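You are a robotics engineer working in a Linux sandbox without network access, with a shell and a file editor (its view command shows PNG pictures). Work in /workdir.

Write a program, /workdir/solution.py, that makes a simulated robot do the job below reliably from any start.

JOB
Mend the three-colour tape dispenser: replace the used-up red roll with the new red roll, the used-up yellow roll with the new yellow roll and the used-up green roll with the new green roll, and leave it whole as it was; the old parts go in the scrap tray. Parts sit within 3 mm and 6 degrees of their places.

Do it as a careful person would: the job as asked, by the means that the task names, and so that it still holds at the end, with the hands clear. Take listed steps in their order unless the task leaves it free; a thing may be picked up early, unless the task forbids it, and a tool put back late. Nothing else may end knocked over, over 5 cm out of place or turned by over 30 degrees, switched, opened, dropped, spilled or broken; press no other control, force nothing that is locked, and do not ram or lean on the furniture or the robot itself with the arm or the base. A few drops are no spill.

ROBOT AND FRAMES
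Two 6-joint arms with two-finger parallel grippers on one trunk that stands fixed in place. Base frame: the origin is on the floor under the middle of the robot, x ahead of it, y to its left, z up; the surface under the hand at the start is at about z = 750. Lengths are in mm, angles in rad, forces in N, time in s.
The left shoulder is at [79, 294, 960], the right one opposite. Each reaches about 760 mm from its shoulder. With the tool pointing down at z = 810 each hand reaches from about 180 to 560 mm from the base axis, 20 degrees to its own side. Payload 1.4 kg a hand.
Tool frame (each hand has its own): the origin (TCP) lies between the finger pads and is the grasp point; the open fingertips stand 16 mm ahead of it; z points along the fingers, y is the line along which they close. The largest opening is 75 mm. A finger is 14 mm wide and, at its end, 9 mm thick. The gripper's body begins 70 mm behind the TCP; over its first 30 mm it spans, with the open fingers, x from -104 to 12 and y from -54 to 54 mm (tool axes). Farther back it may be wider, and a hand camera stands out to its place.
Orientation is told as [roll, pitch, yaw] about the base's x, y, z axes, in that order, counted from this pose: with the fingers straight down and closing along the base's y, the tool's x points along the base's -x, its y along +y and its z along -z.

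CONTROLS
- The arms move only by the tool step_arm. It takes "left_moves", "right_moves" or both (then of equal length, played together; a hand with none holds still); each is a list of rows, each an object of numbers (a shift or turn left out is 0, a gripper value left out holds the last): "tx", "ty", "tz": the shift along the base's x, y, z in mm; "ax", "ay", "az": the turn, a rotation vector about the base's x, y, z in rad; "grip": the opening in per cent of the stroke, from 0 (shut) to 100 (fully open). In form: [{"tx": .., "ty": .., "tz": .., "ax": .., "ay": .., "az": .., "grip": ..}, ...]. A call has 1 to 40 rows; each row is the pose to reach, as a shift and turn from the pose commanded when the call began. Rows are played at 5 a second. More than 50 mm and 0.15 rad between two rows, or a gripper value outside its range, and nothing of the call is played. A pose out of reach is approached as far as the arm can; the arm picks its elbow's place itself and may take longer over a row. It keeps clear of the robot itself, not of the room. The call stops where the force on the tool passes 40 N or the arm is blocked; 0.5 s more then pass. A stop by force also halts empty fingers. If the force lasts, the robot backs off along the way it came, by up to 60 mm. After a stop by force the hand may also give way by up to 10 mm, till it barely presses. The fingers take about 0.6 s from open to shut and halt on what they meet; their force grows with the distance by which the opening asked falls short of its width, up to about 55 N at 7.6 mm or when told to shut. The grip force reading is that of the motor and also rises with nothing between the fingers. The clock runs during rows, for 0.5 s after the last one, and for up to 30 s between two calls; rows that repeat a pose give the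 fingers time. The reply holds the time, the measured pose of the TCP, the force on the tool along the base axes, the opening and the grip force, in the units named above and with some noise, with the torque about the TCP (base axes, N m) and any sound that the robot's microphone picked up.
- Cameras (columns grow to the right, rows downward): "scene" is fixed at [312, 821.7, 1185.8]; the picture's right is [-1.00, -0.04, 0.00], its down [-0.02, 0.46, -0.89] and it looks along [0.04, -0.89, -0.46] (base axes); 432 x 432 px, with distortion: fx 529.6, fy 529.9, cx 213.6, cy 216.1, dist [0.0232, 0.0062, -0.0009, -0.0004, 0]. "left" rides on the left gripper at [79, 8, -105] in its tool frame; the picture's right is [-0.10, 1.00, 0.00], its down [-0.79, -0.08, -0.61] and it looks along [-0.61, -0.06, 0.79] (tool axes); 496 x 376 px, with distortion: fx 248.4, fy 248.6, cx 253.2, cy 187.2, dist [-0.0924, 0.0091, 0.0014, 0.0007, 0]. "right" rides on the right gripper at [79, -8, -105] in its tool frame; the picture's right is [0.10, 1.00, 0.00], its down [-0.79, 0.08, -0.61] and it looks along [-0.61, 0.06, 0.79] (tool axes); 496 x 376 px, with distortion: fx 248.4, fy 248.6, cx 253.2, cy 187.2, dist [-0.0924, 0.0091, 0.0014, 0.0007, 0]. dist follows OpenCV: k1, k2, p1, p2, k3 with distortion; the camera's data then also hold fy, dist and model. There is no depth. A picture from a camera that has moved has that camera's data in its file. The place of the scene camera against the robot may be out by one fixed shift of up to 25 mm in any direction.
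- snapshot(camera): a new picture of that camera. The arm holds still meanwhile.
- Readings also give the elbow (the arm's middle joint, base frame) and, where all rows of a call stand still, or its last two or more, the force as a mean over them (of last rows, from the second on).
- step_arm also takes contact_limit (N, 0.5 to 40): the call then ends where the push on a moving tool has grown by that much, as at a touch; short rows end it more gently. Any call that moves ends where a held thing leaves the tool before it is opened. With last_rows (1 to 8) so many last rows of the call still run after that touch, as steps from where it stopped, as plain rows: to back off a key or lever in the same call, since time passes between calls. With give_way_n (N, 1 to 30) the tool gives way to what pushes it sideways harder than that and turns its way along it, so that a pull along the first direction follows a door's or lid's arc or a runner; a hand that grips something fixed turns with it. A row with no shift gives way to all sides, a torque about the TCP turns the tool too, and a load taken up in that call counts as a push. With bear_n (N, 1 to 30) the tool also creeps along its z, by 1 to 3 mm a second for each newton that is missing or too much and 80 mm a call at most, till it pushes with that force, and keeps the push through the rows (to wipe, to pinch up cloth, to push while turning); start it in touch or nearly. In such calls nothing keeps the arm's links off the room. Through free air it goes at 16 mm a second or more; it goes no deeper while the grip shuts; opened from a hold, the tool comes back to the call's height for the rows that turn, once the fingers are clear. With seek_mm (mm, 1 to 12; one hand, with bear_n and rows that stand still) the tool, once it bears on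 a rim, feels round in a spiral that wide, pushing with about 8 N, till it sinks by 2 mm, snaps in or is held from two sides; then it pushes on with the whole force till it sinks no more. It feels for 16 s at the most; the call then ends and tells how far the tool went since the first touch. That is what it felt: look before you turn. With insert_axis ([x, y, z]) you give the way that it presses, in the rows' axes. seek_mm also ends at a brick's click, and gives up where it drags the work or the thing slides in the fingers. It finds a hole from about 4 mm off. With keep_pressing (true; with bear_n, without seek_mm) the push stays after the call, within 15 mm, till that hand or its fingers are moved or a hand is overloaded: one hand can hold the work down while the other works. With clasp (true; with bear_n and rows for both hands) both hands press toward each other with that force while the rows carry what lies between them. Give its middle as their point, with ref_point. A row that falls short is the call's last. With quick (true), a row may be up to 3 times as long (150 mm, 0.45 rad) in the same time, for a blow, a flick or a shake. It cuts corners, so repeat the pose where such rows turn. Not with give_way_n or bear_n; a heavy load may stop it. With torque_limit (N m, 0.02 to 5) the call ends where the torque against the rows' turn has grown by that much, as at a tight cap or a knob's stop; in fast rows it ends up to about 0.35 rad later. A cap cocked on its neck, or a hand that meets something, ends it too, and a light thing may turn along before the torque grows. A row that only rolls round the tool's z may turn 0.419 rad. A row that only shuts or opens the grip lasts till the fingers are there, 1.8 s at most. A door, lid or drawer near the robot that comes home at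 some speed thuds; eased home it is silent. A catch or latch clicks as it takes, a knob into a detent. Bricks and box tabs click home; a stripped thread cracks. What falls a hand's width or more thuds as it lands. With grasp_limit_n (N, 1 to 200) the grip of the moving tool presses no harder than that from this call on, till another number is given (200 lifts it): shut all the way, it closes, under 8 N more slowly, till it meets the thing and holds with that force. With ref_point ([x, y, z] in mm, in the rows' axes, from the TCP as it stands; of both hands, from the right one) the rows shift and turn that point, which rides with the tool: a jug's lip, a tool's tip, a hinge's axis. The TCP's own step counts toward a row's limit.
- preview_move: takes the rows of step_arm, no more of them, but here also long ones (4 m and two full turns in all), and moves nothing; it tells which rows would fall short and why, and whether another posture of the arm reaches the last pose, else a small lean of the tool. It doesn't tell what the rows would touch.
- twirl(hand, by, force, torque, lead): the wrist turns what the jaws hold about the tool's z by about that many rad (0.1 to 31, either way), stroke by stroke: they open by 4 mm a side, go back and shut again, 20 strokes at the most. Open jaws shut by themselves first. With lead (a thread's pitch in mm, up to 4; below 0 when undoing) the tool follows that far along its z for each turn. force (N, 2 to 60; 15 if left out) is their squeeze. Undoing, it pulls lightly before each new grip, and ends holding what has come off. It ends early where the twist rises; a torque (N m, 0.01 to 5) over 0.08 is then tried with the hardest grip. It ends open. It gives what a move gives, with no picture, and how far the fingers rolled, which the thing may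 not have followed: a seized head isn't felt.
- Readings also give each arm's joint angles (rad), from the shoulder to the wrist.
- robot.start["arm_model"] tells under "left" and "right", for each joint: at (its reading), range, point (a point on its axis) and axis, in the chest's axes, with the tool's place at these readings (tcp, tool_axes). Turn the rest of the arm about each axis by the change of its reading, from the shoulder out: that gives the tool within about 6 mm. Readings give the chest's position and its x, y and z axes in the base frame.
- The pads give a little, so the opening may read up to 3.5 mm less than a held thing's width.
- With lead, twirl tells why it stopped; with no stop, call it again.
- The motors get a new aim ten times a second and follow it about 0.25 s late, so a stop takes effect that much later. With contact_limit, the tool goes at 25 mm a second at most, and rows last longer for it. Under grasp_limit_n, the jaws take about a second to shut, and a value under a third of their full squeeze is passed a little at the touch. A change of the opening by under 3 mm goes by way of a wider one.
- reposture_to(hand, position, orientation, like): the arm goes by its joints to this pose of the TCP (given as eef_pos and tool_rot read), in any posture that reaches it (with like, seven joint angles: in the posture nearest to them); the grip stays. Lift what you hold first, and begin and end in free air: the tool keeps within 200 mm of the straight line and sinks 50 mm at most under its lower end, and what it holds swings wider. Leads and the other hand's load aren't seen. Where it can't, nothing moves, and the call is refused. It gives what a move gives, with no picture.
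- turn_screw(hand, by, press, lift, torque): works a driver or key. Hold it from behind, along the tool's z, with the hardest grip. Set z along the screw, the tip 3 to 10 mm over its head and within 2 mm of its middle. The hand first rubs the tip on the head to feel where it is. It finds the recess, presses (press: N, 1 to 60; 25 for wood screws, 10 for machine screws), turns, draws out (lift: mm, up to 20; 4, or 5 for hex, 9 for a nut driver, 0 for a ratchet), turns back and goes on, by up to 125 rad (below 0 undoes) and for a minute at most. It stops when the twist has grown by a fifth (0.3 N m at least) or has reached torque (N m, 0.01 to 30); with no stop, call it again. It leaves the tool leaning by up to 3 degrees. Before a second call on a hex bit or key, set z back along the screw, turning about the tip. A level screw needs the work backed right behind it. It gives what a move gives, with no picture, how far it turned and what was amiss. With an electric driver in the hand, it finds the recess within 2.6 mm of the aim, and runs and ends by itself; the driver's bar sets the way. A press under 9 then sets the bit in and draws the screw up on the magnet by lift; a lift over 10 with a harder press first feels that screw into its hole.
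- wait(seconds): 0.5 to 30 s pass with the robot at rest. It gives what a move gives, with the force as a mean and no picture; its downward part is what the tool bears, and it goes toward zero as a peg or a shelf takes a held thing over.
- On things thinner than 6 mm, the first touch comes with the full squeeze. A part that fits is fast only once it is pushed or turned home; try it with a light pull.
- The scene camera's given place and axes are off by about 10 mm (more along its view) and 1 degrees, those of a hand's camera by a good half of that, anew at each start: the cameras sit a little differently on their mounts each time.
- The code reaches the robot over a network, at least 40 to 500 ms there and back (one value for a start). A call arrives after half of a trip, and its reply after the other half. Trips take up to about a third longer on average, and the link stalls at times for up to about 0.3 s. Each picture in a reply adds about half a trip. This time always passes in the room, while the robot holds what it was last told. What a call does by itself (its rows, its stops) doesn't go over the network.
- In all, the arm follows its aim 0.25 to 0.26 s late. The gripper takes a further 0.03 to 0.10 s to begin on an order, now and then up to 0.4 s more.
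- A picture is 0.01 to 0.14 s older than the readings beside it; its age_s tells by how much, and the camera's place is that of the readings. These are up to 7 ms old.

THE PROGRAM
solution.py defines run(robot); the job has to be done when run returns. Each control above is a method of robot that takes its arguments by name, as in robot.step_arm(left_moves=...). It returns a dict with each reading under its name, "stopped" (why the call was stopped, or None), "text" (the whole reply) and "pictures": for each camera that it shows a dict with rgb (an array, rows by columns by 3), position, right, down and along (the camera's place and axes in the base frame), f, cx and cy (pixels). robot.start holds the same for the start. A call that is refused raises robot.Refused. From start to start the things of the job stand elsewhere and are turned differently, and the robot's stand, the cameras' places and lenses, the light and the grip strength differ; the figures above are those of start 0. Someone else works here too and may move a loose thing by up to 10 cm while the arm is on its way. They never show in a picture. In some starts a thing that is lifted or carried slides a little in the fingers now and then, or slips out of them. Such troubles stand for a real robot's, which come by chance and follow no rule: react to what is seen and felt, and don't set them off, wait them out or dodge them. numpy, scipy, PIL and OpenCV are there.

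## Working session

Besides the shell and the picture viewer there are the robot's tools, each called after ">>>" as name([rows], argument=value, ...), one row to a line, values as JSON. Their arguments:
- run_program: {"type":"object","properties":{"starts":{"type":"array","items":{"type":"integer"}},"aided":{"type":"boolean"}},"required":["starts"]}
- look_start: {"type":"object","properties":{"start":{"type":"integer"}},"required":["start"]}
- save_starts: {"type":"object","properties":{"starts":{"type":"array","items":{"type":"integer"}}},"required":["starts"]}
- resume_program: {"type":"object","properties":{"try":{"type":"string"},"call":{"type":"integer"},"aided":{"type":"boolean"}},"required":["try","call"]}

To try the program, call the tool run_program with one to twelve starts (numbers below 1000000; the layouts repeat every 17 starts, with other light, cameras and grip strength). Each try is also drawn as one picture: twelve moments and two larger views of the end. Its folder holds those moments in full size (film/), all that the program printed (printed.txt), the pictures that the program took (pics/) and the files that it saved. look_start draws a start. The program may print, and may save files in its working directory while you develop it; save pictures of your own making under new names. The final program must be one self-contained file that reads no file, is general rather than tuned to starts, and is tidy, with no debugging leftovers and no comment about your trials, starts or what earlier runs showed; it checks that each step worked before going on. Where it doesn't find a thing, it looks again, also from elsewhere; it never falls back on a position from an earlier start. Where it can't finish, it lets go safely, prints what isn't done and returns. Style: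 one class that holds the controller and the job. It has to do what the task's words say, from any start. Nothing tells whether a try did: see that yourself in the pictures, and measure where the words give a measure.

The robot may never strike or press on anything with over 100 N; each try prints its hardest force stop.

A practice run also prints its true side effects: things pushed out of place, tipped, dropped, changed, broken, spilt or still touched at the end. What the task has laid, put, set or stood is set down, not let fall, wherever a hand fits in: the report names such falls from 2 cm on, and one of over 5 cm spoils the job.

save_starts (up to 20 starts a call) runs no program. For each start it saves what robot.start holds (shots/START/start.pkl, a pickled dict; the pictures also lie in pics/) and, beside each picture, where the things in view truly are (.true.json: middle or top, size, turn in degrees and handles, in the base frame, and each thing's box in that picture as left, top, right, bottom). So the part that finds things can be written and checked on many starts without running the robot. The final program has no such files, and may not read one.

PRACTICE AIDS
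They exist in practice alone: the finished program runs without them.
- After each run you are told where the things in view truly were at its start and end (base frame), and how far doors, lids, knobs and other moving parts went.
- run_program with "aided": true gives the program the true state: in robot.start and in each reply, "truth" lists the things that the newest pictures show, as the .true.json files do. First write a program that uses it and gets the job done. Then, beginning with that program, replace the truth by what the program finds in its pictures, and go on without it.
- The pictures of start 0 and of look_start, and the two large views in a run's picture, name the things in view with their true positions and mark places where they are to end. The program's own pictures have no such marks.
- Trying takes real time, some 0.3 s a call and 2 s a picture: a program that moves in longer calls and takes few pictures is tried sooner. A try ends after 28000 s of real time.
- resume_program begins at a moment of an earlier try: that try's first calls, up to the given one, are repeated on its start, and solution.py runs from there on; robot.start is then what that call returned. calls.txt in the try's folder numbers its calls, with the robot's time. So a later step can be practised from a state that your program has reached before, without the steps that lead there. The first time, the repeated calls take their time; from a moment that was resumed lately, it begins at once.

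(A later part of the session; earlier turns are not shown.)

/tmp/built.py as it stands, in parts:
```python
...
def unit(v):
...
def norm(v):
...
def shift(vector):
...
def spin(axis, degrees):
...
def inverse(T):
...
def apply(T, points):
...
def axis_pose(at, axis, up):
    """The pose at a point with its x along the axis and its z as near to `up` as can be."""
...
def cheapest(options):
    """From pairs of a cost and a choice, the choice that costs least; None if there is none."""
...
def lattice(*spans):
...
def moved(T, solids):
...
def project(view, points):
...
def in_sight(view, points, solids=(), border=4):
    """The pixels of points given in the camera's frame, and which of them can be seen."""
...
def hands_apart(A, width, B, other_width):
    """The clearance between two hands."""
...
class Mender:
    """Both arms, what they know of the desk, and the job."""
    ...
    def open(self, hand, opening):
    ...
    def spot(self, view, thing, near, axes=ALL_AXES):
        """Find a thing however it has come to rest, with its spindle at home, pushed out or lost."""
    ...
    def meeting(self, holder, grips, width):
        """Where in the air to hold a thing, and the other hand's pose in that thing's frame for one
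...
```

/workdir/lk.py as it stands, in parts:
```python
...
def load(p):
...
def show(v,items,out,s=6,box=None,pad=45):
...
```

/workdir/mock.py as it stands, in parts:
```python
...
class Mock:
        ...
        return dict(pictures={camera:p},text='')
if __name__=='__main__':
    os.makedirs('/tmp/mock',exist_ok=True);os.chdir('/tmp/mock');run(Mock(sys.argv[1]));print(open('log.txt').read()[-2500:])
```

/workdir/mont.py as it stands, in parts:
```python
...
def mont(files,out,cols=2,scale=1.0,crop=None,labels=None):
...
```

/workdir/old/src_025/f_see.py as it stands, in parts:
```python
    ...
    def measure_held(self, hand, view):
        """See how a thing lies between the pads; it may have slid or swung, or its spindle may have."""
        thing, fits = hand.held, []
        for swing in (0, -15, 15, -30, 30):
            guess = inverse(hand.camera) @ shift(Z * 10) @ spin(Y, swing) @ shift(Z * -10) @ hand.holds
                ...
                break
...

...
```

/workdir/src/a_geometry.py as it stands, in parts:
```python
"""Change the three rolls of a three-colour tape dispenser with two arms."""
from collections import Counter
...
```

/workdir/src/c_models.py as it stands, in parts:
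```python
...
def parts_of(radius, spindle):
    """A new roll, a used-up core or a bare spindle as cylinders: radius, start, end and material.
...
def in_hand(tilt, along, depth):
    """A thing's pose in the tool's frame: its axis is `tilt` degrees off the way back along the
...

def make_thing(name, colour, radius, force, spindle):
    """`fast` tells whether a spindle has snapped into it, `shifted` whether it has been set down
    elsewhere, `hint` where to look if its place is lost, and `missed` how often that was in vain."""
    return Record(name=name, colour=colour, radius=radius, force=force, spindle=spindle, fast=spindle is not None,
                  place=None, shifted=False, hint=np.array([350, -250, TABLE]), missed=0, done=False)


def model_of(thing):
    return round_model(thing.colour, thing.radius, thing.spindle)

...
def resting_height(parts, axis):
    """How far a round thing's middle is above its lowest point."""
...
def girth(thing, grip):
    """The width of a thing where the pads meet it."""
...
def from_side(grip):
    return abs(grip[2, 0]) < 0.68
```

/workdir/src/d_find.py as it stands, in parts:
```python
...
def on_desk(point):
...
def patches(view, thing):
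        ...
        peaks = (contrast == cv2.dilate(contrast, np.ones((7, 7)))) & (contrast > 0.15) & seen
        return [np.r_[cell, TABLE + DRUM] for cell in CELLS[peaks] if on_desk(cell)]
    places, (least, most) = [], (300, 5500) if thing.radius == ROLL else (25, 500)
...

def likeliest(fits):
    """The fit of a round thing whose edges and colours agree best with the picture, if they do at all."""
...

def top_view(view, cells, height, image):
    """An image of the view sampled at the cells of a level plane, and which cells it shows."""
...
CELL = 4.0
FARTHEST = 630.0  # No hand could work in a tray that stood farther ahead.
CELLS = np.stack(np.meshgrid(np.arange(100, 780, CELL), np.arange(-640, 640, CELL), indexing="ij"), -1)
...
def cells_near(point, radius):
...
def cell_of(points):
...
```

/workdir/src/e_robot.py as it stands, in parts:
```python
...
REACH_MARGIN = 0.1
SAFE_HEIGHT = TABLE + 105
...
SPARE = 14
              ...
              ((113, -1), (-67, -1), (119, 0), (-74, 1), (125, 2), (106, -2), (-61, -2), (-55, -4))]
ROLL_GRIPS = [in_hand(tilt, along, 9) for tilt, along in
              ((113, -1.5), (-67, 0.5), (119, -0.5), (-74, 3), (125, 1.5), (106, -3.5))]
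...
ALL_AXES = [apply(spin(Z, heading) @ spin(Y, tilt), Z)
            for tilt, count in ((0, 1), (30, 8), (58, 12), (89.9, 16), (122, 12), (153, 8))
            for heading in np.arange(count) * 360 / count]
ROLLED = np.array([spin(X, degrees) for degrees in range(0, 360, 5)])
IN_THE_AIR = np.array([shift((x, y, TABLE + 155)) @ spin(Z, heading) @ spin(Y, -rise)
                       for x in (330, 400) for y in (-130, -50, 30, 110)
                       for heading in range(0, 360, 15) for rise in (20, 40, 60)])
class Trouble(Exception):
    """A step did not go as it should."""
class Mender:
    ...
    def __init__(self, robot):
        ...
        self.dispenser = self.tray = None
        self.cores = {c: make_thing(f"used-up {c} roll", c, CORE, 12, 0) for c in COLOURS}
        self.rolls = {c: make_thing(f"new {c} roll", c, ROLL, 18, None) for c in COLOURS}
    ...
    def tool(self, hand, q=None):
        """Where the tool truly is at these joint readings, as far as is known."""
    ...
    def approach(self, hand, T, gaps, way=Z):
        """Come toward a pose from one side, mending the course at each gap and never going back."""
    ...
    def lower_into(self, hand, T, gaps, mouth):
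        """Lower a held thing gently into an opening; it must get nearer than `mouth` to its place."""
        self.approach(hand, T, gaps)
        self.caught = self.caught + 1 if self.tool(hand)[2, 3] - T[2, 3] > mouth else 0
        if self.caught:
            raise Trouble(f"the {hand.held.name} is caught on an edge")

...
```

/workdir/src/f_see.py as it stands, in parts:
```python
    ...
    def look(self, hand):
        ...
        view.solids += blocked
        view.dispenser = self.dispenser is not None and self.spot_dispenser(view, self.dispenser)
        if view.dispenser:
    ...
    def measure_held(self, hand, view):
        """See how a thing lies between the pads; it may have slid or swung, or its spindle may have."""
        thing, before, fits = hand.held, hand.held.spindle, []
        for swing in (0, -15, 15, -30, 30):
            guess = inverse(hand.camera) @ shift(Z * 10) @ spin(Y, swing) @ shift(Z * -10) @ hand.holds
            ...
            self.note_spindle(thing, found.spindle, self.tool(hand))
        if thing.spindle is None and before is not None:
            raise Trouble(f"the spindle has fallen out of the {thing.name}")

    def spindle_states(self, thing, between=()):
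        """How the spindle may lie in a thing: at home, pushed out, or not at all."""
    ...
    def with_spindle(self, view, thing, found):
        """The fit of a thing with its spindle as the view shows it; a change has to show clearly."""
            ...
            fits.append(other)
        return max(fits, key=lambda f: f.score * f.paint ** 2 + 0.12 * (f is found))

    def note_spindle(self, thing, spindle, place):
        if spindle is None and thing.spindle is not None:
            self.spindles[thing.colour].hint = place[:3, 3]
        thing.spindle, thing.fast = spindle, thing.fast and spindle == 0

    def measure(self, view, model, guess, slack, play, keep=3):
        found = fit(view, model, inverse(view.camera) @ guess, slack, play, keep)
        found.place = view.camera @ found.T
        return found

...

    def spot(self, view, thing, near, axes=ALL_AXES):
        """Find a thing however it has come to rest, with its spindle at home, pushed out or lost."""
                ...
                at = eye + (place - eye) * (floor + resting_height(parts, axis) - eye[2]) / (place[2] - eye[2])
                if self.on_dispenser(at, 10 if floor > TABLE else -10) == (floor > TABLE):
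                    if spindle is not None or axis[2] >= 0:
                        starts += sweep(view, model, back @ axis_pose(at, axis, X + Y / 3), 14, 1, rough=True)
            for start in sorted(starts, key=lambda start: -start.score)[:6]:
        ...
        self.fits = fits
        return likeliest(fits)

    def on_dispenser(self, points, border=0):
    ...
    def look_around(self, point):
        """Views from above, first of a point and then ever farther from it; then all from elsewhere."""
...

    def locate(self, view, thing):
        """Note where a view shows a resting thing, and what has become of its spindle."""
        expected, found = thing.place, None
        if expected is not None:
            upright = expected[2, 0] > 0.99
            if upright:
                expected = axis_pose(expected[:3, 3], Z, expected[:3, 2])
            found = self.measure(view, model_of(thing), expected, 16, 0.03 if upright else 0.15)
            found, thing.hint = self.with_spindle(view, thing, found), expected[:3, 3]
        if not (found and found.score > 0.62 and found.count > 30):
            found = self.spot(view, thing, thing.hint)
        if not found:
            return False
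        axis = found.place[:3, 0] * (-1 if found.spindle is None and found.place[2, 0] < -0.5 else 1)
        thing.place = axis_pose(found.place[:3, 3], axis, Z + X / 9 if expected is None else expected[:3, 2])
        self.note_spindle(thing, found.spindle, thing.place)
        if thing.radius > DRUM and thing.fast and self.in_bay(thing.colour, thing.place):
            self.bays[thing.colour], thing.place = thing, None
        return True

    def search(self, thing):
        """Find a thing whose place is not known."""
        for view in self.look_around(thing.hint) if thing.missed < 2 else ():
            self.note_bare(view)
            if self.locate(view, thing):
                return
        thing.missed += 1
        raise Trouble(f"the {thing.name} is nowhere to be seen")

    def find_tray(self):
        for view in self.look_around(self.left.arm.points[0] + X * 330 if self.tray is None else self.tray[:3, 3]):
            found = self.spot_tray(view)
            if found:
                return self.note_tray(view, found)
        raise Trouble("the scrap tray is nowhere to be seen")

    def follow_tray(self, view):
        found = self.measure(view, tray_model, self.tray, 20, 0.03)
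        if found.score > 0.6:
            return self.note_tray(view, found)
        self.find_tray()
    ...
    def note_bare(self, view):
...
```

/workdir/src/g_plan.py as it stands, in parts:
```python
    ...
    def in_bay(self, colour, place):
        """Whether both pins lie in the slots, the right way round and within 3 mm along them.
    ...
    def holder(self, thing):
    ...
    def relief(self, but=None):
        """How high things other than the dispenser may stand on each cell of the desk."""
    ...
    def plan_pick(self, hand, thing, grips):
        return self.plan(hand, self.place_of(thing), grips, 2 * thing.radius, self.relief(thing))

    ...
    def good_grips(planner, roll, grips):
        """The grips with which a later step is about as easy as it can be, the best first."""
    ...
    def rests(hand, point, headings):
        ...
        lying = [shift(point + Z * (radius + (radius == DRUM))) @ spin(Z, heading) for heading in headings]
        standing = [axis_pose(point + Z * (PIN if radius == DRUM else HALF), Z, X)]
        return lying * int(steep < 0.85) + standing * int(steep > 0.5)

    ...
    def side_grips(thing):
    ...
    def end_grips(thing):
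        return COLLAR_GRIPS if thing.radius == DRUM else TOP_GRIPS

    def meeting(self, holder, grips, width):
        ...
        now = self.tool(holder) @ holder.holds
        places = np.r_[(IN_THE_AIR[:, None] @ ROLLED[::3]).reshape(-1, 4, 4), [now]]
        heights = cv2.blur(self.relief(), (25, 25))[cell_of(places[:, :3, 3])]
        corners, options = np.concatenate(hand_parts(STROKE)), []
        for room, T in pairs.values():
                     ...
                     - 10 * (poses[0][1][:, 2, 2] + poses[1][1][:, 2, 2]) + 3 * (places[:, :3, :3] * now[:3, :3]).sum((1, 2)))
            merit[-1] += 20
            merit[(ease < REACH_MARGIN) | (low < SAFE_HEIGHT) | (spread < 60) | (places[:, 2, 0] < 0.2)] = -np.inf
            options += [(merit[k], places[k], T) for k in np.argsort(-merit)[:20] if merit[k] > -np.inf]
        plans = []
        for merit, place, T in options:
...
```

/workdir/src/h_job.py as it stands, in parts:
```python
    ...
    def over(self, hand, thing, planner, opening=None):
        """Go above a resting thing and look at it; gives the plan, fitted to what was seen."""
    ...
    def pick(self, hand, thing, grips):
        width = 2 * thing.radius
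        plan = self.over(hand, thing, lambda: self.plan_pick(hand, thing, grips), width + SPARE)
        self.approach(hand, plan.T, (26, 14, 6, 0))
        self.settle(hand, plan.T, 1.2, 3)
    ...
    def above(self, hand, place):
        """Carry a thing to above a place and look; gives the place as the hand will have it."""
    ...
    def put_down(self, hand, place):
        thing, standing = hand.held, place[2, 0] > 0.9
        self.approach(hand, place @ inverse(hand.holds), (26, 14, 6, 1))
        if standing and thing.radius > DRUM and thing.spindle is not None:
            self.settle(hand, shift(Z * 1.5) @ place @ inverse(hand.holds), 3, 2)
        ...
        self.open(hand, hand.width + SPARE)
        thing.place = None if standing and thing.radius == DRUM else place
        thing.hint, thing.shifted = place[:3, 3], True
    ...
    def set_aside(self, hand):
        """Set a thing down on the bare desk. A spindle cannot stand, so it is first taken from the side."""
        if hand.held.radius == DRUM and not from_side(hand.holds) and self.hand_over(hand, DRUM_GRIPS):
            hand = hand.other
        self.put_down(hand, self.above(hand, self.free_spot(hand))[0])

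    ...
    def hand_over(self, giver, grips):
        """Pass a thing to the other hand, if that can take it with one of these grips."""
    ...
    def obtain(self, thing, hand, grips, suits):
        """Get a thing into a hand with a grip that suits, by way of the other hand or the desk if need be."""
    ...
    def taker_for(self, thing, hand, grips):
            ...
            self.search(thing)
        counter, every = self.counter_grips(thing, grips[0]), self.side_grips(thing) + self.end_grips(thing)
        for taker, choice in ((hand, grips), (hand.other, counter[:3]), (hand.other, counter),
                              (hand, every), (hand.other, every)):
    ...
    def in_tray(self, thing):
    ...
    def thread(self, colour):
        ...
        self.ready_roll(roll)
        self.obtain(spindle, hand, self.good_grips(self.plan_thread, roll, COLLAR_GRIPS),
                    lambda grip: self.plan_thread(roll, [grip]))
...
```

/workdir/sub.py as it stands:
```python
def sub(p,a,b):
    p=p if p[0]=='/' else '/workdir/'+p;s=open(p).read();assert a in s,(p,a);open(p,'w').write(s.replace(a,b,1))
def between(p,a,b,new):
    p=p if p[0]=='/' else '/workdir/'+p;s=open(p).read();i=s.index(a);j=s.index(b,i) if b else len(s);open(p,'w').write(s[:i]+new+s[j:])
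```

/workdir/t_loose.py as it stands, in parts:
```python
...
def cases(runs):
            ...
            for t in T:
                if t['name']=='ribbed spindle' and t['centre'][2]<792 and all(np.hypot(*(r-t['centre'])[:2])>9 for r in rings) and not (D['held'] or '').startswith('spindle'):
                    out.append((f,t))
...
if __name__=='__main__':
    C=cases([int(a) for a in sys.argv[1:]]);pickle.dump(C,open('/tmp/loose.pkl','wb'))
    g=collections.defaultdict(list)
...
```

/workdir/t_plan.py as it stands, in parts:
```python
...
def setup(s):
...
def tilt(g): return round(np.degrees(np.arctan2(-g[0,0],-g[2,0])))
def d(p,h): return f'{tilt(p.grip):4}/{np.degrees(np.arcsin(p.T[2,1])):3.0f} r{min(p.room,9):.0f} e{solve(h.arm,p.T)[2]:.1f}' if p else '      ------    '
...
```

```bash
cd /workdir; cat > t_loose2.py <<'E'
# benchmark of the bare-spindle finder on saved views
import pickle,sys,collections,time
from lk import *
from mock import Mock
from mont import mont
C=pickle.load(open('/tmp/loose.pkl','rb'))
def state(D):
    m=Mender(Mock(0));m.dispenser=D['dispenser'];T={t['name']:t for t in D['truth']}
    m.bays={c:None for c in COLOURS};m.bare+=1
    off=np.zeros(3)
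    if 'three-colour tape dispenser' in T: off=apply(m.dispenser,(0,23,-17))-T['three-colour tape dispenser']['centre']
    m.off=off
    for c in COLOURS:
        for th,n in((m.cores[c],f'used-up {c} roll'),(m.rolls[c],f'{c} roll')):
            th.spindle=None
            if n in T:
                p=np.array(T[n]['centre'])+off
                if p[2]<810:
                    th.place=axis_pose(p,X,Z)
                    if any(t['name']=='ribbed spindle' and norm(np.subtract(t['centre'],T[n]['centre']))<17 for t in D['truth']): th.spindle=0
    if 'scrap tray' in T: m.tray=shift((*(np.array(T['scrap tray']['centre'])+off)[:2],750))@spin(Z,T['scrap tray']['yaw']+90)
    return m
def cases(maxper=6):
    g=collections.defaultdict(list)
    for f,t in C:
        v=load(f);m=state(v.d);p=np.array(t['centre'])+m.off
        px,seen=in_sight(v,apply(inverse(v.camera),p+lattice((12,12),(12,12),(0,1))),moved(inverse(v.camera)@m.dispenser,DISPENSER_SOLIDS))
        if seen.all() and norm(p-v.camera[:3,3])<420: g[f.split('/')[1],tuple(np.round(np.array(t['centre'])/14).astype(int)),t['tilt']//8].append((f,t,norm(p-v.camera[:3,3]),v.camera[:3,3]))
    out=[]
    for k,l in g.items():
        keep=[]
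        for c in l:
            if all(norm(c[3]-o[3])>25 for o in keep): keep.append(c)
        out+=[c[:2] for c in keep[:maxper]]
    return out
if __name__=='__main__':
    import os
    if not os.path.exists('/tmp/loose2.pkl'): pickle.dump(cases(),open('/tmp/loose2.pkl','wb'))
    ims=[];labs=[];ok=0;L=pickle.load(open('/tmp/loose2.pkl','rb'))
    for i,(f,t) in enumerate(L):
        v=load(f);m=state(v.d);p=np.array(t['centre'])+m.off;t0=time.time()
        r=m.spot(v,m.spindles['red'],p+(30,-30,0))
        b=r or max(m.fits,key=lambda f:f.score*f.count*f.paint**4,default=None)
        s=f"{i:2} {f.split('/')[1][9:]}:{f.split('/')[-1][:5]} d{norm(p-v.camera[:3,3]):.0f} tilt{t['tilt']:3} yaw{t['yaw']:4.0f} z{t['centre'][2]:.0f}"
        if b:
            tl=np.degrees(np.arccos(-b.place[2,0]));good=norm((b.place[:3,3]-p)[:2])<14 and abs(tl-t['tilt'])<15;ok+=bool(r and good)
            s+=f" {'FOUND' if r else 'none '} {'ok ' if good else 'BAD'} err {b.place[:3,3]-p} tilt {tl:.0f} head {np.degrees(np.arctan2(b.place[1,0],b.place[0,0])):.0f} {b.score:.2f}/{b.count} p{b.paint:.2f} {time.time()-t0:.1f}s"
        print(s);c=project(v,apply(inverse(v.camera),p));c=np.clip(c,35,[461,341])
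        ims.append(show(v,[b] if b else [],None,3,[c[0]-35,c[1]-35,c[0]+35,c[1]+35]));labs.append(str(i))
    print(ok,len(L));mont(ims,'v/m.jpg',9,1.0,labels=labs)
E
python3 t_loose2.py
```

```text
 0 28:112_l d254 tilt  0 yaw  80 z769 FOUND BAD err [-5.5  9.1  9.5] tilt 47 head -65 0.69/49 p0.95 2.6s
 1 29:293_l d318 tilt  0 yaw 152 z769 none  BAD err [-0.8 11.   3.5] tilt 25 head -84 0.69/37 p0.77 3.3s
 2 29:314_r d157 tilt  0 yaw 152 z769 none  BAD err [-2.4 -6.9  6.9] tilt 51 head 62 0.56/40 p0.97 3.5s
 3 29:323_l d157 tilt  0 yaw 152 z769 none  BAD err [-0.2  7.4  4.5] tilt 59 head -86 0.45/33 p0.94 4.5s
 4 29:325_l d136 tilt  0 yaw 152 z769 none  BAD err [140.2   3.5  -2.3] tilt 35 head 180 0.53/39 p0.89 4.2s
 5 29:343_r d254 tilt  0 yaw 152 z769 FOUND BAD err [-3.6 -4.1  6.3] tilt 50 head 41 0.78/56 p0.97 4.6s
 6 29:436_l d300 tilt 23 yaw 129 z773 FOUND ok  err [ 0.6  1.1 -0.8] tilt 19 head -153 0.74/53 p0.94 3.8s
 7 29:438_r d329 tilt 23 yaw 129 z773 FOUND ok  err [-0.1 -2.3 -0.1] tilt 22 head -127 0.90/66 p0.96 3.2s
 8 29:441_r d290 tilt 23 yaw 129 z773 FOUND ok  err [-2.1 -0.3  2.6] tilt 22 head -127 0.85/64 p0.94 3.8s
 9 29:506_l d229 tilt 23 yaw 129 z773 FOUND ok  err [-2.3 13.6  7.8] tilt 26 head -118 0.92/68 p0.87 4.8s
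10 29:528_l d283 tilt 23 yaw 129 z773 none  BAD err [121.9   7.1  -1.1] tilt 127 head -109 0.59/43 p0.92 3.2s
11 29:530_r d302 tilt 23 yaw 129 z773 FOUND ok  err [-5.3 -2.   4.8] tilt 23 head -129 0.93/69 p0.93 3.3s
12 31:455_l d247 tilt 64 yaw 155 z772 none  BAD err [-10.   16.4  -1.8] tilt 24 head -82 0.53/36 p0.98 3.2s
13 31:467_l d124 tilt  0 yaw 161 z769 none  BAD err [  1.  -10.3 -11.7] tilt 154 head 94 0.61/28 p0.91 3.1s
14 31:476_r d357 tilt  0 yaw 161 z769 FOUND BAD err [  2.9  13.9 -16.3] tilt 105 head -94 0.75/50 p0.98 2.7s
15 31:479_r d327 tilt  0 yaw 161 z769 none  BAD err [  3.8 -10.2   8.1] tilt 52 head 96 0.46/31 p0.95 3.2s
16 31:490_r d400 tilt  0 yaw 161 z769 none  BAD err [ -7.2 -40.6  14.8] tilt 156 head -92 0.59/33 p0.98 3.2s
17 31:520_l d238 tilt  0 yaw 161 z769 FOUND BAD err [-1.9  4.   7.9] tilt 32 head -37 0.71/46 p0.88 3.3s
18 31:522_l d205 tilt  0 yaw 161 z769 none  BAD err [2.1 4.4 0. ] tilt 16 head 64 0.57/33 p0.91 2.6s
19 33:216_r d263 tilt 96 yaw -44 z764 FOUND ok  err [ 3.7 -1.9  6.1] tilt 99 head -133 0.97/70 p0.95 3.6s
20 35:264_l d232 tilt 96 yaw 101 z764 FOUND BAD err [-13.8   0.7   4.6] tilt 112 head -9 0.97/73 p0.96 3.0s
21 35:266_l d294 tilt 96 yaw 101 z764 FOUND ok  err [-12.4   2.6   2.4] tilt 91 head -4 0.95/70 p0.96 2.4s
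22 35:268_l d197 tilt 96 yaw 101 z764 FOUND ok  err [-8.2  1.  -2.3] tilt 95 head -5 0.86/63 p0.98 2.1s
23 35:363_l d372 tilt 96 yaw 101 z764 none  BAD err [ 63.5 -89.7   6.4] tilt 119 head -128 0.49/33 p0.52 2.8s
24 35:365_l d258 tilt 96 yaw 101 z764 FOUND BAD err [-15.1  -1.4   8.4] tilt 90 head -4 0.92/67 p0.94 2.8s
25 35:371_l d338 tilt 96 yaw 101 z764 FOUND ok  err [-12.4  -5.3   6.6] tilt 90 head -3 1.00/74 p0.93 2.2s
26 35:594_l d258 tilt 96 yaw 172 z768 none  BAD err [-22.1  -5.3  -4.3] tilt 96 head -96 0.48/21 p0.98 2.0s
27 35:602_r d270 tilt 96 yaw 172 z768 none  BAD err [  2.3 -32.6  -2.1] tilt 124 head 149 0.39/21 p0.98 2.0s
28 35:610_r d247 tilt 96 yaw 172 z768 none  BAD err [48.4 20.7 19. ] tilt 152 head 75 0.36/27 p0.96 2.8s
29 35:642_l d257 tilt 96 yaw 172 z768 none  BAD err [-26.3  -4.    4.3] tilt 31 head 31 0.57/40 p0.98 3.6s
30 35:644_l d308 tilt 96 yaw 172 z768 none  BAD err [-25.8  -2.8   0.8] tilt 53 head -51 0.48/34 p0.96 3.0s
31 35:646_l d244 tilt 96 yaw 172 z768 none  BAD err [ 90.9 -21.3   6. ] tilt 53 head 4 0.52/38 p0.93 2.5s
32 44:147_r d355 tilt 96 yaw -92 z764 FOUND ok  err [ 3.6 -2.1 -3.8] tilt 101 head -0 0.95/70 p0.95 2.4s
33 44:155_r d281 tilt 96 yaw -92 z764 FOUND ok  err [-2.5 -1.1  1.2] tilt 90 head -5 0.93/69 p0.94 2.4s
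11 34
```

View /workdir/v/m.jpg

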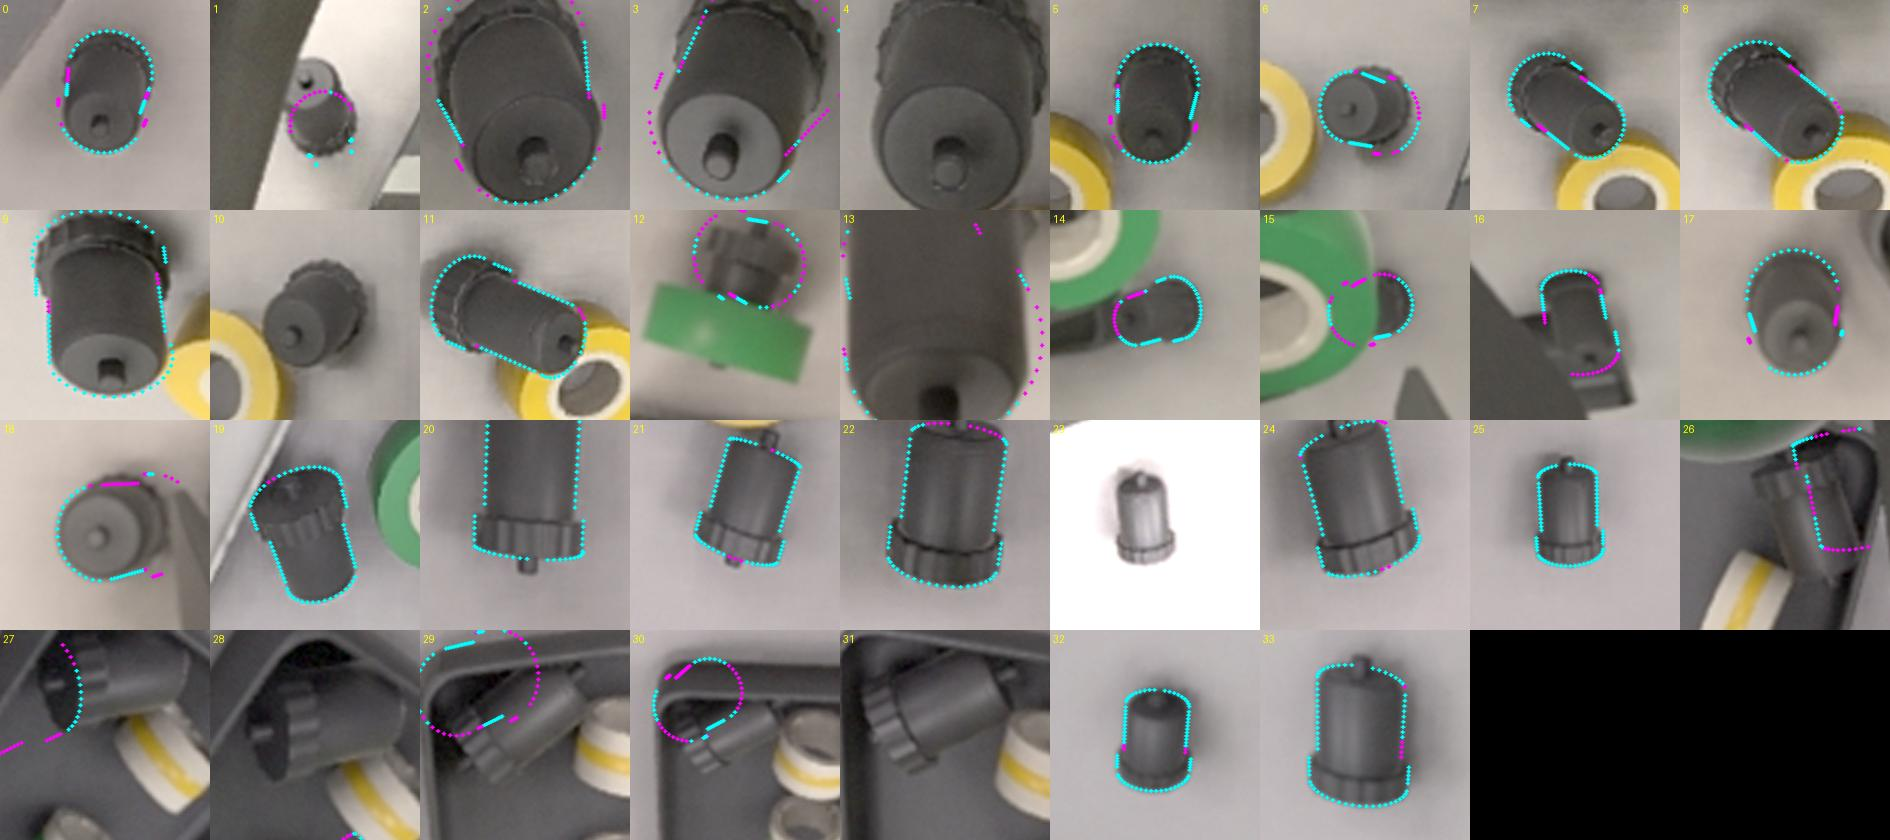

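```bash
cd /workdir; python3 - <<'E'
from sub import *
sub('src/e_robot.py',"((0, 1), (30, 8), (58, 12), (89.9, 16), (122, 12), (153, 8))","((0, 1), (28, 10), (58, 12), (87, 20), (122, 12), (157, 10), (180, 1))")
E
python3 t_loose2.py
```

```text
 0 28:112_l d254 tilt  0 yaw  80 z769 FOUND ok  err [-3.6  5.   4.6] tilt 3 head -66 0.86/62 p0.95 3.5s
 1 29:293_l d318 tilt  0 yaw 152 z769 none  BAD err [46.1 29.9  4.4] tilt 55 head -96 0.54/19 p0.94 4.6s
 2 29:314_r d157 tilt  0 yaw 152 z769 FOUND ok  err [-1.8 -5.9  7. ] tilt 5 head 112 0.61/43 p0.97 5.7s
 3 29:323_l d157 tilt  0 yaw 152 z769 none  ok  err [-0.6  8.9  9.3] tilt 2 head -68 0.56/40 p0.94 5.7s
 4 29:325_l d136 tilt  0 yaw 152 z769 none  ok  err [-1.8  4.1  4. ] tilt 2 head 99 0.50/32 p0.97 5.4s
 5 29:343_r d254 tilt  0 yaw 152 z769 FOUND ok  err [-0.5 -1.3  2.4] tilt 2 head 49 0.84/61 p0.98 6.5s
 6 29:436_l d300 tilt 23 yaw 129 z773 FOUND ok  err [ 0.8  1.3 -0. ] tilt 19 head -147 0.77/55 p0.95 6.3s
 7 29:438_r d329 tilt 23 yaw 129 z773 FOUND ok  err [ 0.1 -2.4 -0.6] tilt 22 head -127 0.90/66 p0.96 4.1s
 8 29:441_r d290 tilt 23 yaw 129 z773 FOUND ok  err [-1.6 -0.7  1.5] tilt 22 head -129 0.86/64 p0.95 4.7s
 9 29:506_l d229 tilt 23 yaw 129 z773 FOUND ok  err [-2.3 13.6  7.8] tilt 26 head -118 0.95/70 p0.87 5.5s
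10 29:528_l d283 tilt 23 yaw 129 z773 FOUND ok  err [ 1.  -0.6  1.3] tilt 22 head -123 0.72/51 p0.97 4.6s
11 29:530_r d302 tilt 23 yaw 129 z773 FOUND ok  err [-5.5 -2.   5. ] tilt 23 head -128 0.94/68 p0.93 4.7s
12 31:455_l d247 tilt 64 yaw 155 z772 FOUND BAD err [-7.5 16.2 -5.3] tilt 22 head -45 0.80/37 p0.97 4.3s
13 31:467_l d124 tilt  0 yaw 161 z769 none  BAD err [ 1.8 -7.  -5.7] tilt 26 head -72 0.42/24 p0.95 3.9s
14 31:476_r d357 tilt  0 yaw 161 z769 FOUND ok  err [ 2.2  4.4 -4.9] tilt 4 head 78 0.77/56 p0.98 3.8s
15 31:479_r d327 tilt  0 yaw 161 z769 none  BAD err [1.3 1.4 2.9] tilt 102 head -70 0.52/34 p0.91 4.1s
16 31:490_r d400 tilt  0 yaw 161 z769 none  BAD err [ -7.5 -41.7  15.6] tilt 161 head -90 0.61/34 p0.98 4.2s
17 31:520_l d238 tilt  0 yaw 161 z769 FOUND ok  err [0.4 3.  4.1] tilt 4 head -22 0.72/48 p0.94 4.2s
18 31:522_l d205 tilt  0 yaw 161 z769 FOUND ok  err [1.4 2.1 0.5] tilt 4 head 8 0.65/36 p0.92 3.3s
19 33:216_r d263 tilt 96 yaw -44 z764 FOUND ok  err [ 3.8 -1.8  6. ] tilt 100 head -133 0.96/69 p0.94 4.4s
20 35:264_l d232 tilt 96 yaw 101 z764 FOUND BAD err [-13.8   0.7   4.6] tilt 112 head -9 0.97/73 p0.96 3.9s
21 35:266_l d294 tilt 96 yaw 101 z764 FOUND ok  err [-12.5   2.6   2.6] tilt 92 head -4 0.96/71 p0.96 3.8s
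22 35:268_l d197 tilt 96 yaw 101 z764 FOUND ok  err [-8.2  1.  -2.3] tilt 96 head -5 0.86/64 p0.98 3.6s
23 35:363_l d372 tilt 96 yaw 101 z764 none  BAD err [  60.1 -107.3    8.4] tilt 52 head -60 0.78/42 p0.61 4.7s
24 35:365_l d258 tilt 96 yaw 101 z764 FOUND BAD err [-15.   -1.4   8.3] tilt 90 head -4 0.91/68 p0.93 4.1s
25 35:371_l d338 tilt 96 yaw 101 z764 FOUND ok  err [-12.3  -5.3   6.5] tilt 90 head -3 0.99/72 p0.92 3.4s
26 35:594_l d258 tilt 96 yaw 172 z768 none  BAD err [-24.4 -10.8   3.2] tilt 151 head 103 0.65/24 p0.97 3.7s
27 35:602_r d270 tilt 96 yaw 172 z768 none  BAD err [52.7 18.1 -5.3] tilt 94 head 41 0.44/23 p0.94 3.3s
28 35:610_r d247 tilt 96 yaw 172 z768 none  BAD err [ 42.2 -68.3  13.1] tilt 152 head -71 0.36/26 p0.98 2.3s
29 35:642_l d257 tilt 96 yaw 172 z768 FOUND BAD err [-27.5  -4.3   4.4] tilt 22 head -3 0.65/36 p0.97 2.7s
30 35:644_l d308 tilt 96 yaw 172 z768 none  BAD err [-25.8  -2.8   0.8] tilt 53 head -51 0.48/34 p0.96 2.7s
31 35:646_l d244 tilt 96 yaw 172 z768 none  BAD err [ 90.9 -21.3   6. ] tilt 53 head 4 0.52/38 p0.93 2.8s
32 44:147_r d355 tilt 96 yaw -92 z764 FOUND ok  err [ 5.5 -2.6 -4.8] tilt 95 head -3 0.93/69 p0.95 3.8s
33 44:155_r d281 tilt 96 yaw -92 z764 FOUND ok  err [-2.4 -1.2  1.1] tilt 91 head -5 0.93/69 p0.95 3.6s
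18 34
```

```bash
cd /workdir; cp -r src old/src_027; python3 - <<'E'
from sub import *
# --- finding
between('src/d_find.py','def likeliest(fits):','def top_view','''def agreement(found):
    """How well the edges and the colours of a fitted round thing agree with the picture."""
    return found.score * found.paint ** 2 * min(1, found.count / 40)


def at_rest(eye, place, floor):
    """The pose of a bare spindle put right by the floor it lies on; it is too small to tell its distance."""
    at, axis, parts = place[:3, 3], place[:3, 0], parts_of(DRUM, 0)
    rise = min((0.1, -0.92, -1), key=lambda rise: abs(np.arcsin(rise) - np.arcsin(axis[2])))
    if abs(rise - axis[2]) < 0.35:
        axis = unit(axis * (1, 1, 0)) * np.sqrt(1 - rise ** 2) + Z * rise
    height = floor + resting_height(parts[:2] if rise == -1 else parts, axis)
    if abs(height - at[2]) > 11:
        return place
    return axis_pose(eye + (at - eye) * (height - eye[2]) / (at[2] - eye[2]), axis, place[:3, 2])


''')
sub('src/d_find.py',"for cell in CELLS[peaks] if on_desk(cell)]","for cell in CELLS[peaks] if on_desk(cell) and cell[0] < FARTHEST]")
sub('src/d_find.py',"FARTHEST = 630.0  # No hand could work in a tray that stood farther ahead.","FARTHEST = 630.0  # No hand could work in a tray, or take a spindle, farther ahead.")
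# --- seeing
between('src/f_see.py','        thing, before, fits = hand.held','        for swing','        thing, fits = hand.held, []\n')
between('src/f_see.py','        if thing.spindle is None and before is not None:','    def spindle_states','''        elif hand.width < hand.gripped - 6:
            raise Trouble(f"the {thing.name} has left the {hand.name} hand")

''')
sub('src/f_see.py',"key=lambda f: f.score * f.paint ** 2 + 0.12 * (f is found))","key=lambda f: agreement(f) + 0.12 * (f is found))")
between('src/f_see.py','    def note_spindle','    def measure(self','''    def note_spindle(self, thing, spindle, place):
        before, thing.spindle, thing.fast = thing.spindle, spindle, thing.fast and spindle == 0
        if spindle is None and before is not None:
            self.spindles[thing.colour].hint = place[:3, 3]
            raise Trouble(f"the spindle has fallen out of the {thing.name}")
        if spindle is not None and before is None:
            raise Trouble(f"the spindle is in the {thing.name} after all")

''')
sub('src/f_see.py',"""                if self.on_dispenser(at, 10 if floor > TABLE else -10) == (floor > TABLE):
                    if spindle is not None or axis[2] >= 0:
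""","""                on_ring = thing.radius == DRUM and floor == TABLE + 14 and any(
                    other.place is not None and norm(other.place[:2, 3] - at[:2]) < ROLL for other in self.rolls.values())
                if on_ring or self.on_dispenser(at, 10 if floor > TABLE else -10) == (floor > TABLE):
                    if spindle is not None or axis[2] >= 0:
""")
sub('src/f_see.py',"        return likeliest(fits)\n","""        return max((f for f in fits if agreement(f) > 0.42 and f.paint > 0.78),
                   key=lambda f: f.score * f.count * f.paint ** 4, default=None)
""")
between('src/f_see.py','    def locate(self','    def find_tray','''    def locate(self, view, thing):
        """Look for a resting thing where it was; tell whether the view shows it."""
        expected, upright = thing.place, thing.place[2, 0] > 0.99
        if upright:
            expected = axis_pose(expected[:3, 3], Z, expected[:3, 2])
        thing.hint = expected[:3, 3]
        found = self.with_spindle(view, thing, self.measure(view, model_of(thing), expected, 16, 0.03 if upright else 0.15))
        if agreement(found) < 0.55:
            other = self.spot(view, thing, thing.hint)
            found = other if other and agreement(other) > agreement(found) + 0.05 else found
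        if agreement(found) > 0.33:
            self.note_place(view, thing, found, expected[:3, 2])
        return agreement(found) > 0.33

    def note_place(self, view, thing, found, up=Z + X / 9):
        """Note where a thing rests, and what has become of its spindle."""
        axis = found.place[:3, 0] * (-1 if found.spindle is None and found.place[2, 0] < -0.5 else 1)
        thing.place = axis_pose(found.place[:3, 3], axis, up)
        if thing.radius == DRUM:
            thing.place = at_rest(view.camera[:3, 3], thing.place, TABLE + TRAY.floor * self.in_tray(thing))
        self.note_spindle(thing, found.spindle, thing.place)
        if thing.radius > DRUM and thing.fast and self.in_bay(thing.colour, thing.place):
            self.bays[thing.colour], thing.place = thing, None

    def search(self, thing):
        """Find a thing whose place is not known. A doubtful sight counts only when no better one comes."""
        sights, thing.sought = [], thing.sought + 1
        for count, view in enumerate(self.look_around(thing.hint) if thing.missed < 2 else ()):
            self.note_bare(view)
            found = self.spot(view, thing, thing.hint)
            sights += [(-agreement(found), (view, found))] if found else []
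            if sights and agreement(cheapest(sights)[1]) > 0.66 - 0.05 * count / thing.sought:
                break
        if not sights:
            thing.missed += 1
            raise Trouble(f"the {thing.name} is nowhere to be seen")
        view, found = cheapest(sights)
        self.note_place(view, thing, found)

''')
between('src/c_models.py','def make_thing','def model_of','''def make_thing(name, colour, radius, force, spindle):
    """`fast` tells whether a spindle has snapped into it, `shifted` whether it has been set down elsewhere,
    `hint` where to look if its place is lost; `sought` and `missed` count such searches, and the vain ones."""
    return Record(name=name, colour=colour, radius=radius, force=force, spindle=spindle, fast=spindle is not None,
                  place=None, shifted=False, hint=np.array([350, -250, TABLE]), sought=0, missed=0, done=False)


''')
sub('src/c_models.py','''    return abs(grip[2, 0]) < 0.68
''','''    return abs(grip[2, 0]) < 0.68


def from_nose(grip):
    return grip[2, 0] >= 0.68
''')
# --- grips
between('src/e_robot.py','ROLL_GRIPS =','ALL_AXES','''ROLL_GRIPS = [in_hand(tilt, along, 9 if tilt > 0 else 10.5) for tilt, along in
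              ((113, -1.5), (-67, 0.5), (119, -0.5), (-74, 3), (125, 1.5), (106, -3.5))]
DRUM_GRIPS = [in_hand(tilt, -6, 10) for tilt in (113, -67, 124, -77, 103, -56, 131, -49)]
TOP_GRIPS = [in_hand(tilt, 0, 12) for tilt in (15, 9, 24, 0, 31, -9, 38, -18)]
NOSE_GRIPS = [grip @ spin(Y, 180) for grip in TOP_GRIPS]
COLLAR_GRIPS = [in_hand(tilt, HALF, 16.7 + 0.135 * abs(tilt)) for tilt in (24, 17, 31, 9, 38, 0, -9)]
SPINDLE_GRIPS = [shift(Z * -5) @ grip for grip in COLLAR_GRIPS]
PUSH_GRIPS = [in_hand(tilt, SPINDLE, 16) for tilt in (17, 24, 9, 0)]
''')
sub('src/e_robot.py','''        self.approach(hand, T, gaps)
        self.caught =''','''        self.approach(hand, T, gaps)
        if self.tool(hand)[2, 3] - T[2, 3] > mouth:
            self.approach(hand, T, gaps[-1:])
        self.caught =''')
# --- planning
sub('src/g_plan.py',"return COLLAR_GRIPS if thing.radius == DRUM else TOP_GRIPS","return SPINDLE_GRIPS if thing.radius == DRUM else TOP_GRIPS")
sub('src/g_plan.py',"""        standing = [axis_pose(point + Z * (PIN if radius == DRUM else HALF), Z, X)]
""","""        upward = -1 if from_nose(hand.holds) else 1
        on_pin = radius == DRUM or upward < 0 and hand.held.spindle is not None
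        standing = [axis_pose(point + Z * (PIN if on_pin else HALF), Z * upward, X)]
""")
sub('src/g_plan.py',"""        places = np.r_[(IN_THE_AIR[:, None] @ ROLLED[::3]).reshape(-1, 4, 4), [now]]
        heights = cv2.blur(self.relief(), (25, 25))[cell_of(places[:, :3, 3])]
""","""        upward = -1 if from_nose(holder.holds) else 1
        places = np.r_[(IN_THE_AIR[:, None] @ spin(Z, 90 - 90 * upward) @ ROLLED[::3]).reshape(-1, 4, 4), [now]]
        over_tray = self.tray is not None and cells_near(self.tray[:3, 3], 80)
        heights = cv2.blur(np.maximum(self.relief(), TRAY.rim * over_tray), (25, 25))[cell_of(places[:, :3, 3])]
""")
sub('src/g_plan.py',"""            merit[-1] += 20
            merit[(ease < REACH_MARGIN) | (low < SAFE_HEIGHT) | (spread < 60) | (places[:, 2, 0] < 0.2)] = -np.inf
""","""            merit[-1] += 20
            merit -= 50 * holder.meetings * (np.abs(places - now)[:, :3, 3].max(1) < 40)
            merit[(ease < REACH_MARGIN) | (low < SAFE_HEIGHT) | (spread < 60) | (upward * places[:, 2, 0] < 0.2)] = -np.inf
""")
# --- job
sub('src/h_job.py',"""        width = 2 * thing.radius
        plan = self.over(hand, thing, lambda: self.plan_pick(hand, thing, grips), width + SPARE)
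""","""        plan = self.over(hand, thing, lambda: self.plan_pick(hand, thing, grips), 2 * max(thing.radius, COLLAR) + SPARE)
        width = girth(thing, plan.grip)
""")
sub('src/g_plan.py',"grips, 2 * thing.radius, self.relief(thing))","grips, 2 * max(thing.radius, COLLAR), self.relief(thing))")
sub('src/h_job.py',"""        thing, standing = hand.held, place[2, 0] > 0.9
""","""        thing, standing = hand.held, place[2, 0] > 0.9
        topples = thing.spindle is not None and (place[2, 0] < -0.9 or standing and thing.radius == DRUM)
""")
sub('src/h_job.py',"thing.place = None if standing and thing.radius == DRUM else place","thing.place = None if topples else place")
between('src/h_job.py','        """Set a thing down on the bare desk.','        self.put_down(hand, self.above(hand, self.free','''        """Set a thing down on the bare desk. What would stand on a pin is first taken from the side."""
        thing = hand.held
        on_pin = not from_side(hand.holds) if thing.radius == DRUM else from_nose(hand.holds) and thing.spindle is not None
        if on_pin and self.hand_over(hand, self.side_grips(thing)):
            hand = hand.other
''')
sub('src/h_job.py',"self.side_grips(thing) + self.end_grips(thing)\n","self.side_grips(thing) + self.end_grips(thing) + NOSE_GRIPS\n")
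sub('src/h_job.py',"self.obtain(spindle, hand, self.good_grips(self.plan_thread, roll, COLLAR_GRIPS),","self.obtain(spindle, hand, self.good_grips(self.plan_thread, roll, SPINDLE_GRIPS),")
E
cat t_meet.py | head -30; cat t_34.py | head -30
```

```text
import glob,re,pickle,numpy as np,sys
np.set_printoptions(precision=1,suppress=True,linewidth=200)
rows=[]
for d in sorted(sum([glob.glob(f'runs/{int(r):03d}_*') for r in sys.argv[1:]],[])):
    try: calls=pickle.load(open(d+'/calls.pkl','rb'))
    except Exception: continue
    L=open(d+'/log.txt').read().split('\n');held={}
    for i,l in enumerate(L):
        m=re.search(r'held (.*?) \d\.\d\d/\d+ \[([^\]]*)\] ax\[([^\]]*)\]',l)
        if m: a=np.array(m.group(3).split(),float);held[m.group(1)[0]]=np.degrees(np.arctan2(-a[0],-a[2]));last=m.group(1)[0]
        m=re.search(r"^\[(\d+).*meeting \('\[([^\]]*)\] ax\[([^\]]*)\]', 'room (\S+) body (\S+) grip', '\[([^\]]*)\] ax\[([^\]]*)\]",l)
        if not m: continue
        holder=L[i+1].split()[-1]
        if holder not in('left','right'): continue
        taker='left' if holder=='right' else 'right'
        # calls until the shut
        end=next((int(re.match(r'\[(\d+)',x).group(1)) for x in L[i+2:] if 'shut' in x or '==' in x or 'RECOVER' in x),None)
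        n0=int(m.group(1));moves=[];prev=None
        for k in range(n0,end-1):
            c=calls[k]
            if 't' not in c[2]: continue
            p=np.array(c[2][holder+'_eef_pos'])
            if prev is not None and taker+'_moves' in c[1]: moves.append(np.linalg.norm(p-prev))
            prev=p
        a=np.array(m.group(7).split(),float)
        rows.append((last,held[last],np.degrees(np.arctan2(-a[0],-a[2])),float(m.group(4)),float(m.group(5)),sum(x for x in moves if x>.35),d[5:],n0,holder,m.group(2),m.group(3),[round(x,1) for x in moves]))
for r in sorted(rows,key=lambda r:(r[0],r[3])):
    if r[5]>1.0: print(r[0],f'{r[1]:.0f} {r[2]:.0f} room {r[3]} body {r[4]} moved {r[5]:.1f}',*r[6:11],[float(x) for x in r[11]])
import collections
c=collections.defaultdict(list)
from t_black2 import *
import json
from PIL import Image
def pic(p):
    j=json.load(open(p+'.json'));j['rgb']=np.array(Image.open(p+'.png').convert('RGB'));return j
def handview(p,hand,width):
    v=make_view(pic(p));v.solids=moved(inverse(nominal_camera(hand)),hand_solids(width,1.)[:3]);return v
if __name__=='__main__':
  for n in('161','181','186','189','144_r','147_r','126_r'):
    hand='right' if n[-1]=='r' else 'left'
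    v=handview(f'runs/026_start34/pics/{n[:3]}_{hand}',hand,53);g=inverse(nominal_camera(hand))@(ROLL_GRIPS[1] if hand=='left' else TOP_GRIPS[0])
    masks=paint_masks(v,'red');o=n
    T=dev._fit(v,round_model('red',ROLL,None),g,12,.15).T
    for sp in(0,6,15,None):
        f=dev._fit(v,round_model('red',ROLL,sp),T,8,.15);o+=f' | {sp} {f.score:.2f}/{f.count} p{paint_match(v,masks,parts_of(ROLL,sp),f.T):.2f}'
    print(o,np.round(feats(v,ROLL,T),2).tolist())
```

```bash
cd /workdir; cat mock.py | head -20; cat > t_nose.py <<'E'
from t_plan import *
m=setup(1)
def hold(h,thing,g):
    for k in m.hands: k.held=None
    h.held,h.holds,h.meetings=thing,g,0;h.width=girth(thing,g)-1
for thing in(m.spindles['red'],m.rolls['red']):
  for name,own,to in(('nose>side',NOSE_GRIPS[:6],m.side_grips(thing)),('nose>end',NOSE_GRIPS[:6],m.end_grips(thing)),('side>end',m.side_grips(thing),m.end_grips(thing)),('end>side',m.end_grips(thing),m.side_grips(thing))):
    for h in m.hands:
        o=f'{thing.name[:7]} {name} {h.name:5}'
        for g in own:
            hold(h,thing,g);p=m.meeting(h,to,girth(thing,to[0]))
            o+=f' | {tilt(g)}>'+(f'{tilt(inverse(p.T))} r{hands_apart(inverse(g),h.width,p.T,girth(thing,to[0])):.0f} m{p.merit:.0f}' if p else '--')
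        print(o,flush=True)
sp=m.spindles['red']
for k in m.hands: k.held=None
for at,ax in(((259,297,764),(1,-.05,.1)),((259,297,764),(-1,0,.1)),((230,100,764),(1,0,.1)),((230,100,764),(0,1,.1)),((324,6,768.5),(0,0,-1)),((594,246,768.5),(0,0,-1)),((300,-12,773),(.39,0,-.92))):
    sp.place=axis_pose(at,ax,X/3+Y/7+Z);print(at,ax,[d(m.plan_pick(h,sp,g),h) for h in m.hands for g in(DRUM_GRIPS,NOSE_GRIPS)])
E
python3 t_nose.py
```

```text
# kinematic stand-in: no physics, pictures are those of the start
import dev,pickle,sys,os
from dev import *
class Mock:
    class Refused(Exception): pass
    def __init__(s,n):
        s.start=pickle.load(open(f'/workdir/shots/{n}/start.pkl','rb'));s.now={k:v for k,v in s.start.items() if k!='pictures'};s.m=Mender(s)
        s.T={h.name:h.read for h in s.m.hands};s.q={h.name:h.q for h in s.m.hands};s.rows=0
    def step_arm(s,left_moves=None,right_moves=None,**k):
        for h,rows in zip(s.m.hands,(left_moves,right_moves)):
            if not rows: continue
            T0=P=s.T[h.name];assert len(rows)<=40
            for r in rows:
                T=pose(turn([r['ax'],r['ay'],r['az']])@T0[:3,:3],T0[:3,3]+[r['tx'],r['ty'],r['tz']]);d,a=apart(T,P);assert d<50 and a<.15,(d,a);P=T
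                s.q[h.name]=solve(h.arm,T);m=margin(h.arm,s.q[h.name]);s.rows+=1
                if m<0: print('short',h.name,m,T[:3,3])
                if 'grip' in r: s.now[h.name+'_gripper_width']=r['grip']*.75
            s.T[h.name]=T;q=np.zeros(7);q[h.arm.used]=s.q[h.name]
            s.now.update({h.name+'_eef_pos':T[:3,3],h.name+'_tool_rot':Rotation.from_matrix(T[:3,:3]@DOWN).as_euler('xyz'),h.name+'_joint angles':q})
        return dict(s.now,stopped=None,text='')
spindle nose>side left  | -165>-- | -171>-- | -156>-- | 180>-- | -149>-- | 171>--
spindle nose>side right | -165>-- | -171>-- | -156>-- | 180>-- | -149>-- | 171>--
spindle nose>end left  | -165>-- | -171>-- | -156>-- | 180>-- | -149>-- | 171>--
spindle nose>end right | -165>-- | -171>-- | -156>-- | 180>-- | -149>-- | 171>--
spindle side>end left  | 113>24 r3 m109 | -67>24 r4 m121 | 124>24 r4 m122 | -77>24 r7 m144 | 103>-- | -56>-- | 131>24 r6 m136 | -49>--
spindle side>end right | 113>24 r3 m109 | -67>24 r4 m119 | 124>24 r4 m121 | -77>24 r7 m144 | 103>-- | -56>-- | 131>24 r6 m134 | -49>--
spindle end>side left  | 24>113 r4 m127 | 17>-67 r5 m125 | 31>124 r6 m128 | 9>-67 r4 m121 | 38>124 r6 m129 | 0>-67 r3 m117 | -9>-77 r4 m110
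spindle end>side right | 24>-67 r5 m127 | 17>-67 r5 m127 | 31>124 r6 m128 | 9>-67 r4 m125 | 38>124 r7 m129 | 0>-67 r3 m117 | -9>-77 r4 m111
new red nose>side left  | -165>113 r4 m130 | -171>113 r4 m128 | -156>-67 r6 m133 | 180>106 r3 m85 | -149>-67 r6 m134 | 171>--
new red nose>side right | -165>113 r4 m131 | -171>113 r4 m129 | -156>-67 r6 m133 | 180>106 r3 m86 | -149>-67 r6 m134 | 171>--
new red nose>end left  | -165>-- | -171>-- | -156>-- | 180>-- | -149>-- | 171>--
new red nose>end right | -165>-- | -171>-- | -156>-- | 180>-- | -149>-- | 171>--
new red side>end left  | 113>15 r4 m114 | -67>15 r3 m123 | 119>15 r5 m132 | -74>15 r6 m140 | 125>15 r6 m134 | 106>24 r3 m88
new red side>end right | 113>15 r4 m113 | -67>15 r3 m122 | 119>15 r5 m131 | -74>15 r6 m140 | 125>15 r6 m131 | 106>24 r3 m87
new red end>side left  | 15>113 r4 m129 | 9>-67 r4 m125 | 24>113 r5 m137 | 0>-74 r3 m102 | 31>113 r6 m142 | -9>-- | 38>119 r5 m120 | -18>--
new red end>side right | 15>113 r4 m129 | 9>-67 r4 m128 | 24>113 r5 m137 | 0>-74 r3 m103 | 31>113 r6 m142 | -9>-- | 38>119 r5 m120 | -18>--
(259, 297, 764) (1, -0.05, 0.1) ['      ------    ', '      ------    ', '      ------    ', '      ------    ']
(259, 297, 764) (-1, 0, 0.1) ['      ------    ', '      ------    ', '      ------    ', '      ------    ']
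(230, 100, 764) (1, 0, 0.1) ['      ------    ', '      ------    ', '      ------    ', '      ------    ']
(230, 100, 764) (0, 1, 0.1) [' -67/ -9 r9 e2.3', '      ------    ', ' 113/  9 r9 e1.9', '      ------    ']
(324, 6, 768.5) (0, 0, -1) ['      ------    ', '      ------    ', '      ------    ', ' 180/  0 r4 e1.5']
(594, 246, 768.5) (0, 0, -1) ['      ------    ', '-156/  0 r9 e1.2', '      ------    ', '      ------    ']
(300, -12, 773) (0.39, 0, -0.92) [' 124/ -4 r4 e1.1', ' 162/ -4 r6 e1.8', ' 131/ -1 r0 e1.1', ' 162/ -4 r6 e1.7']
```

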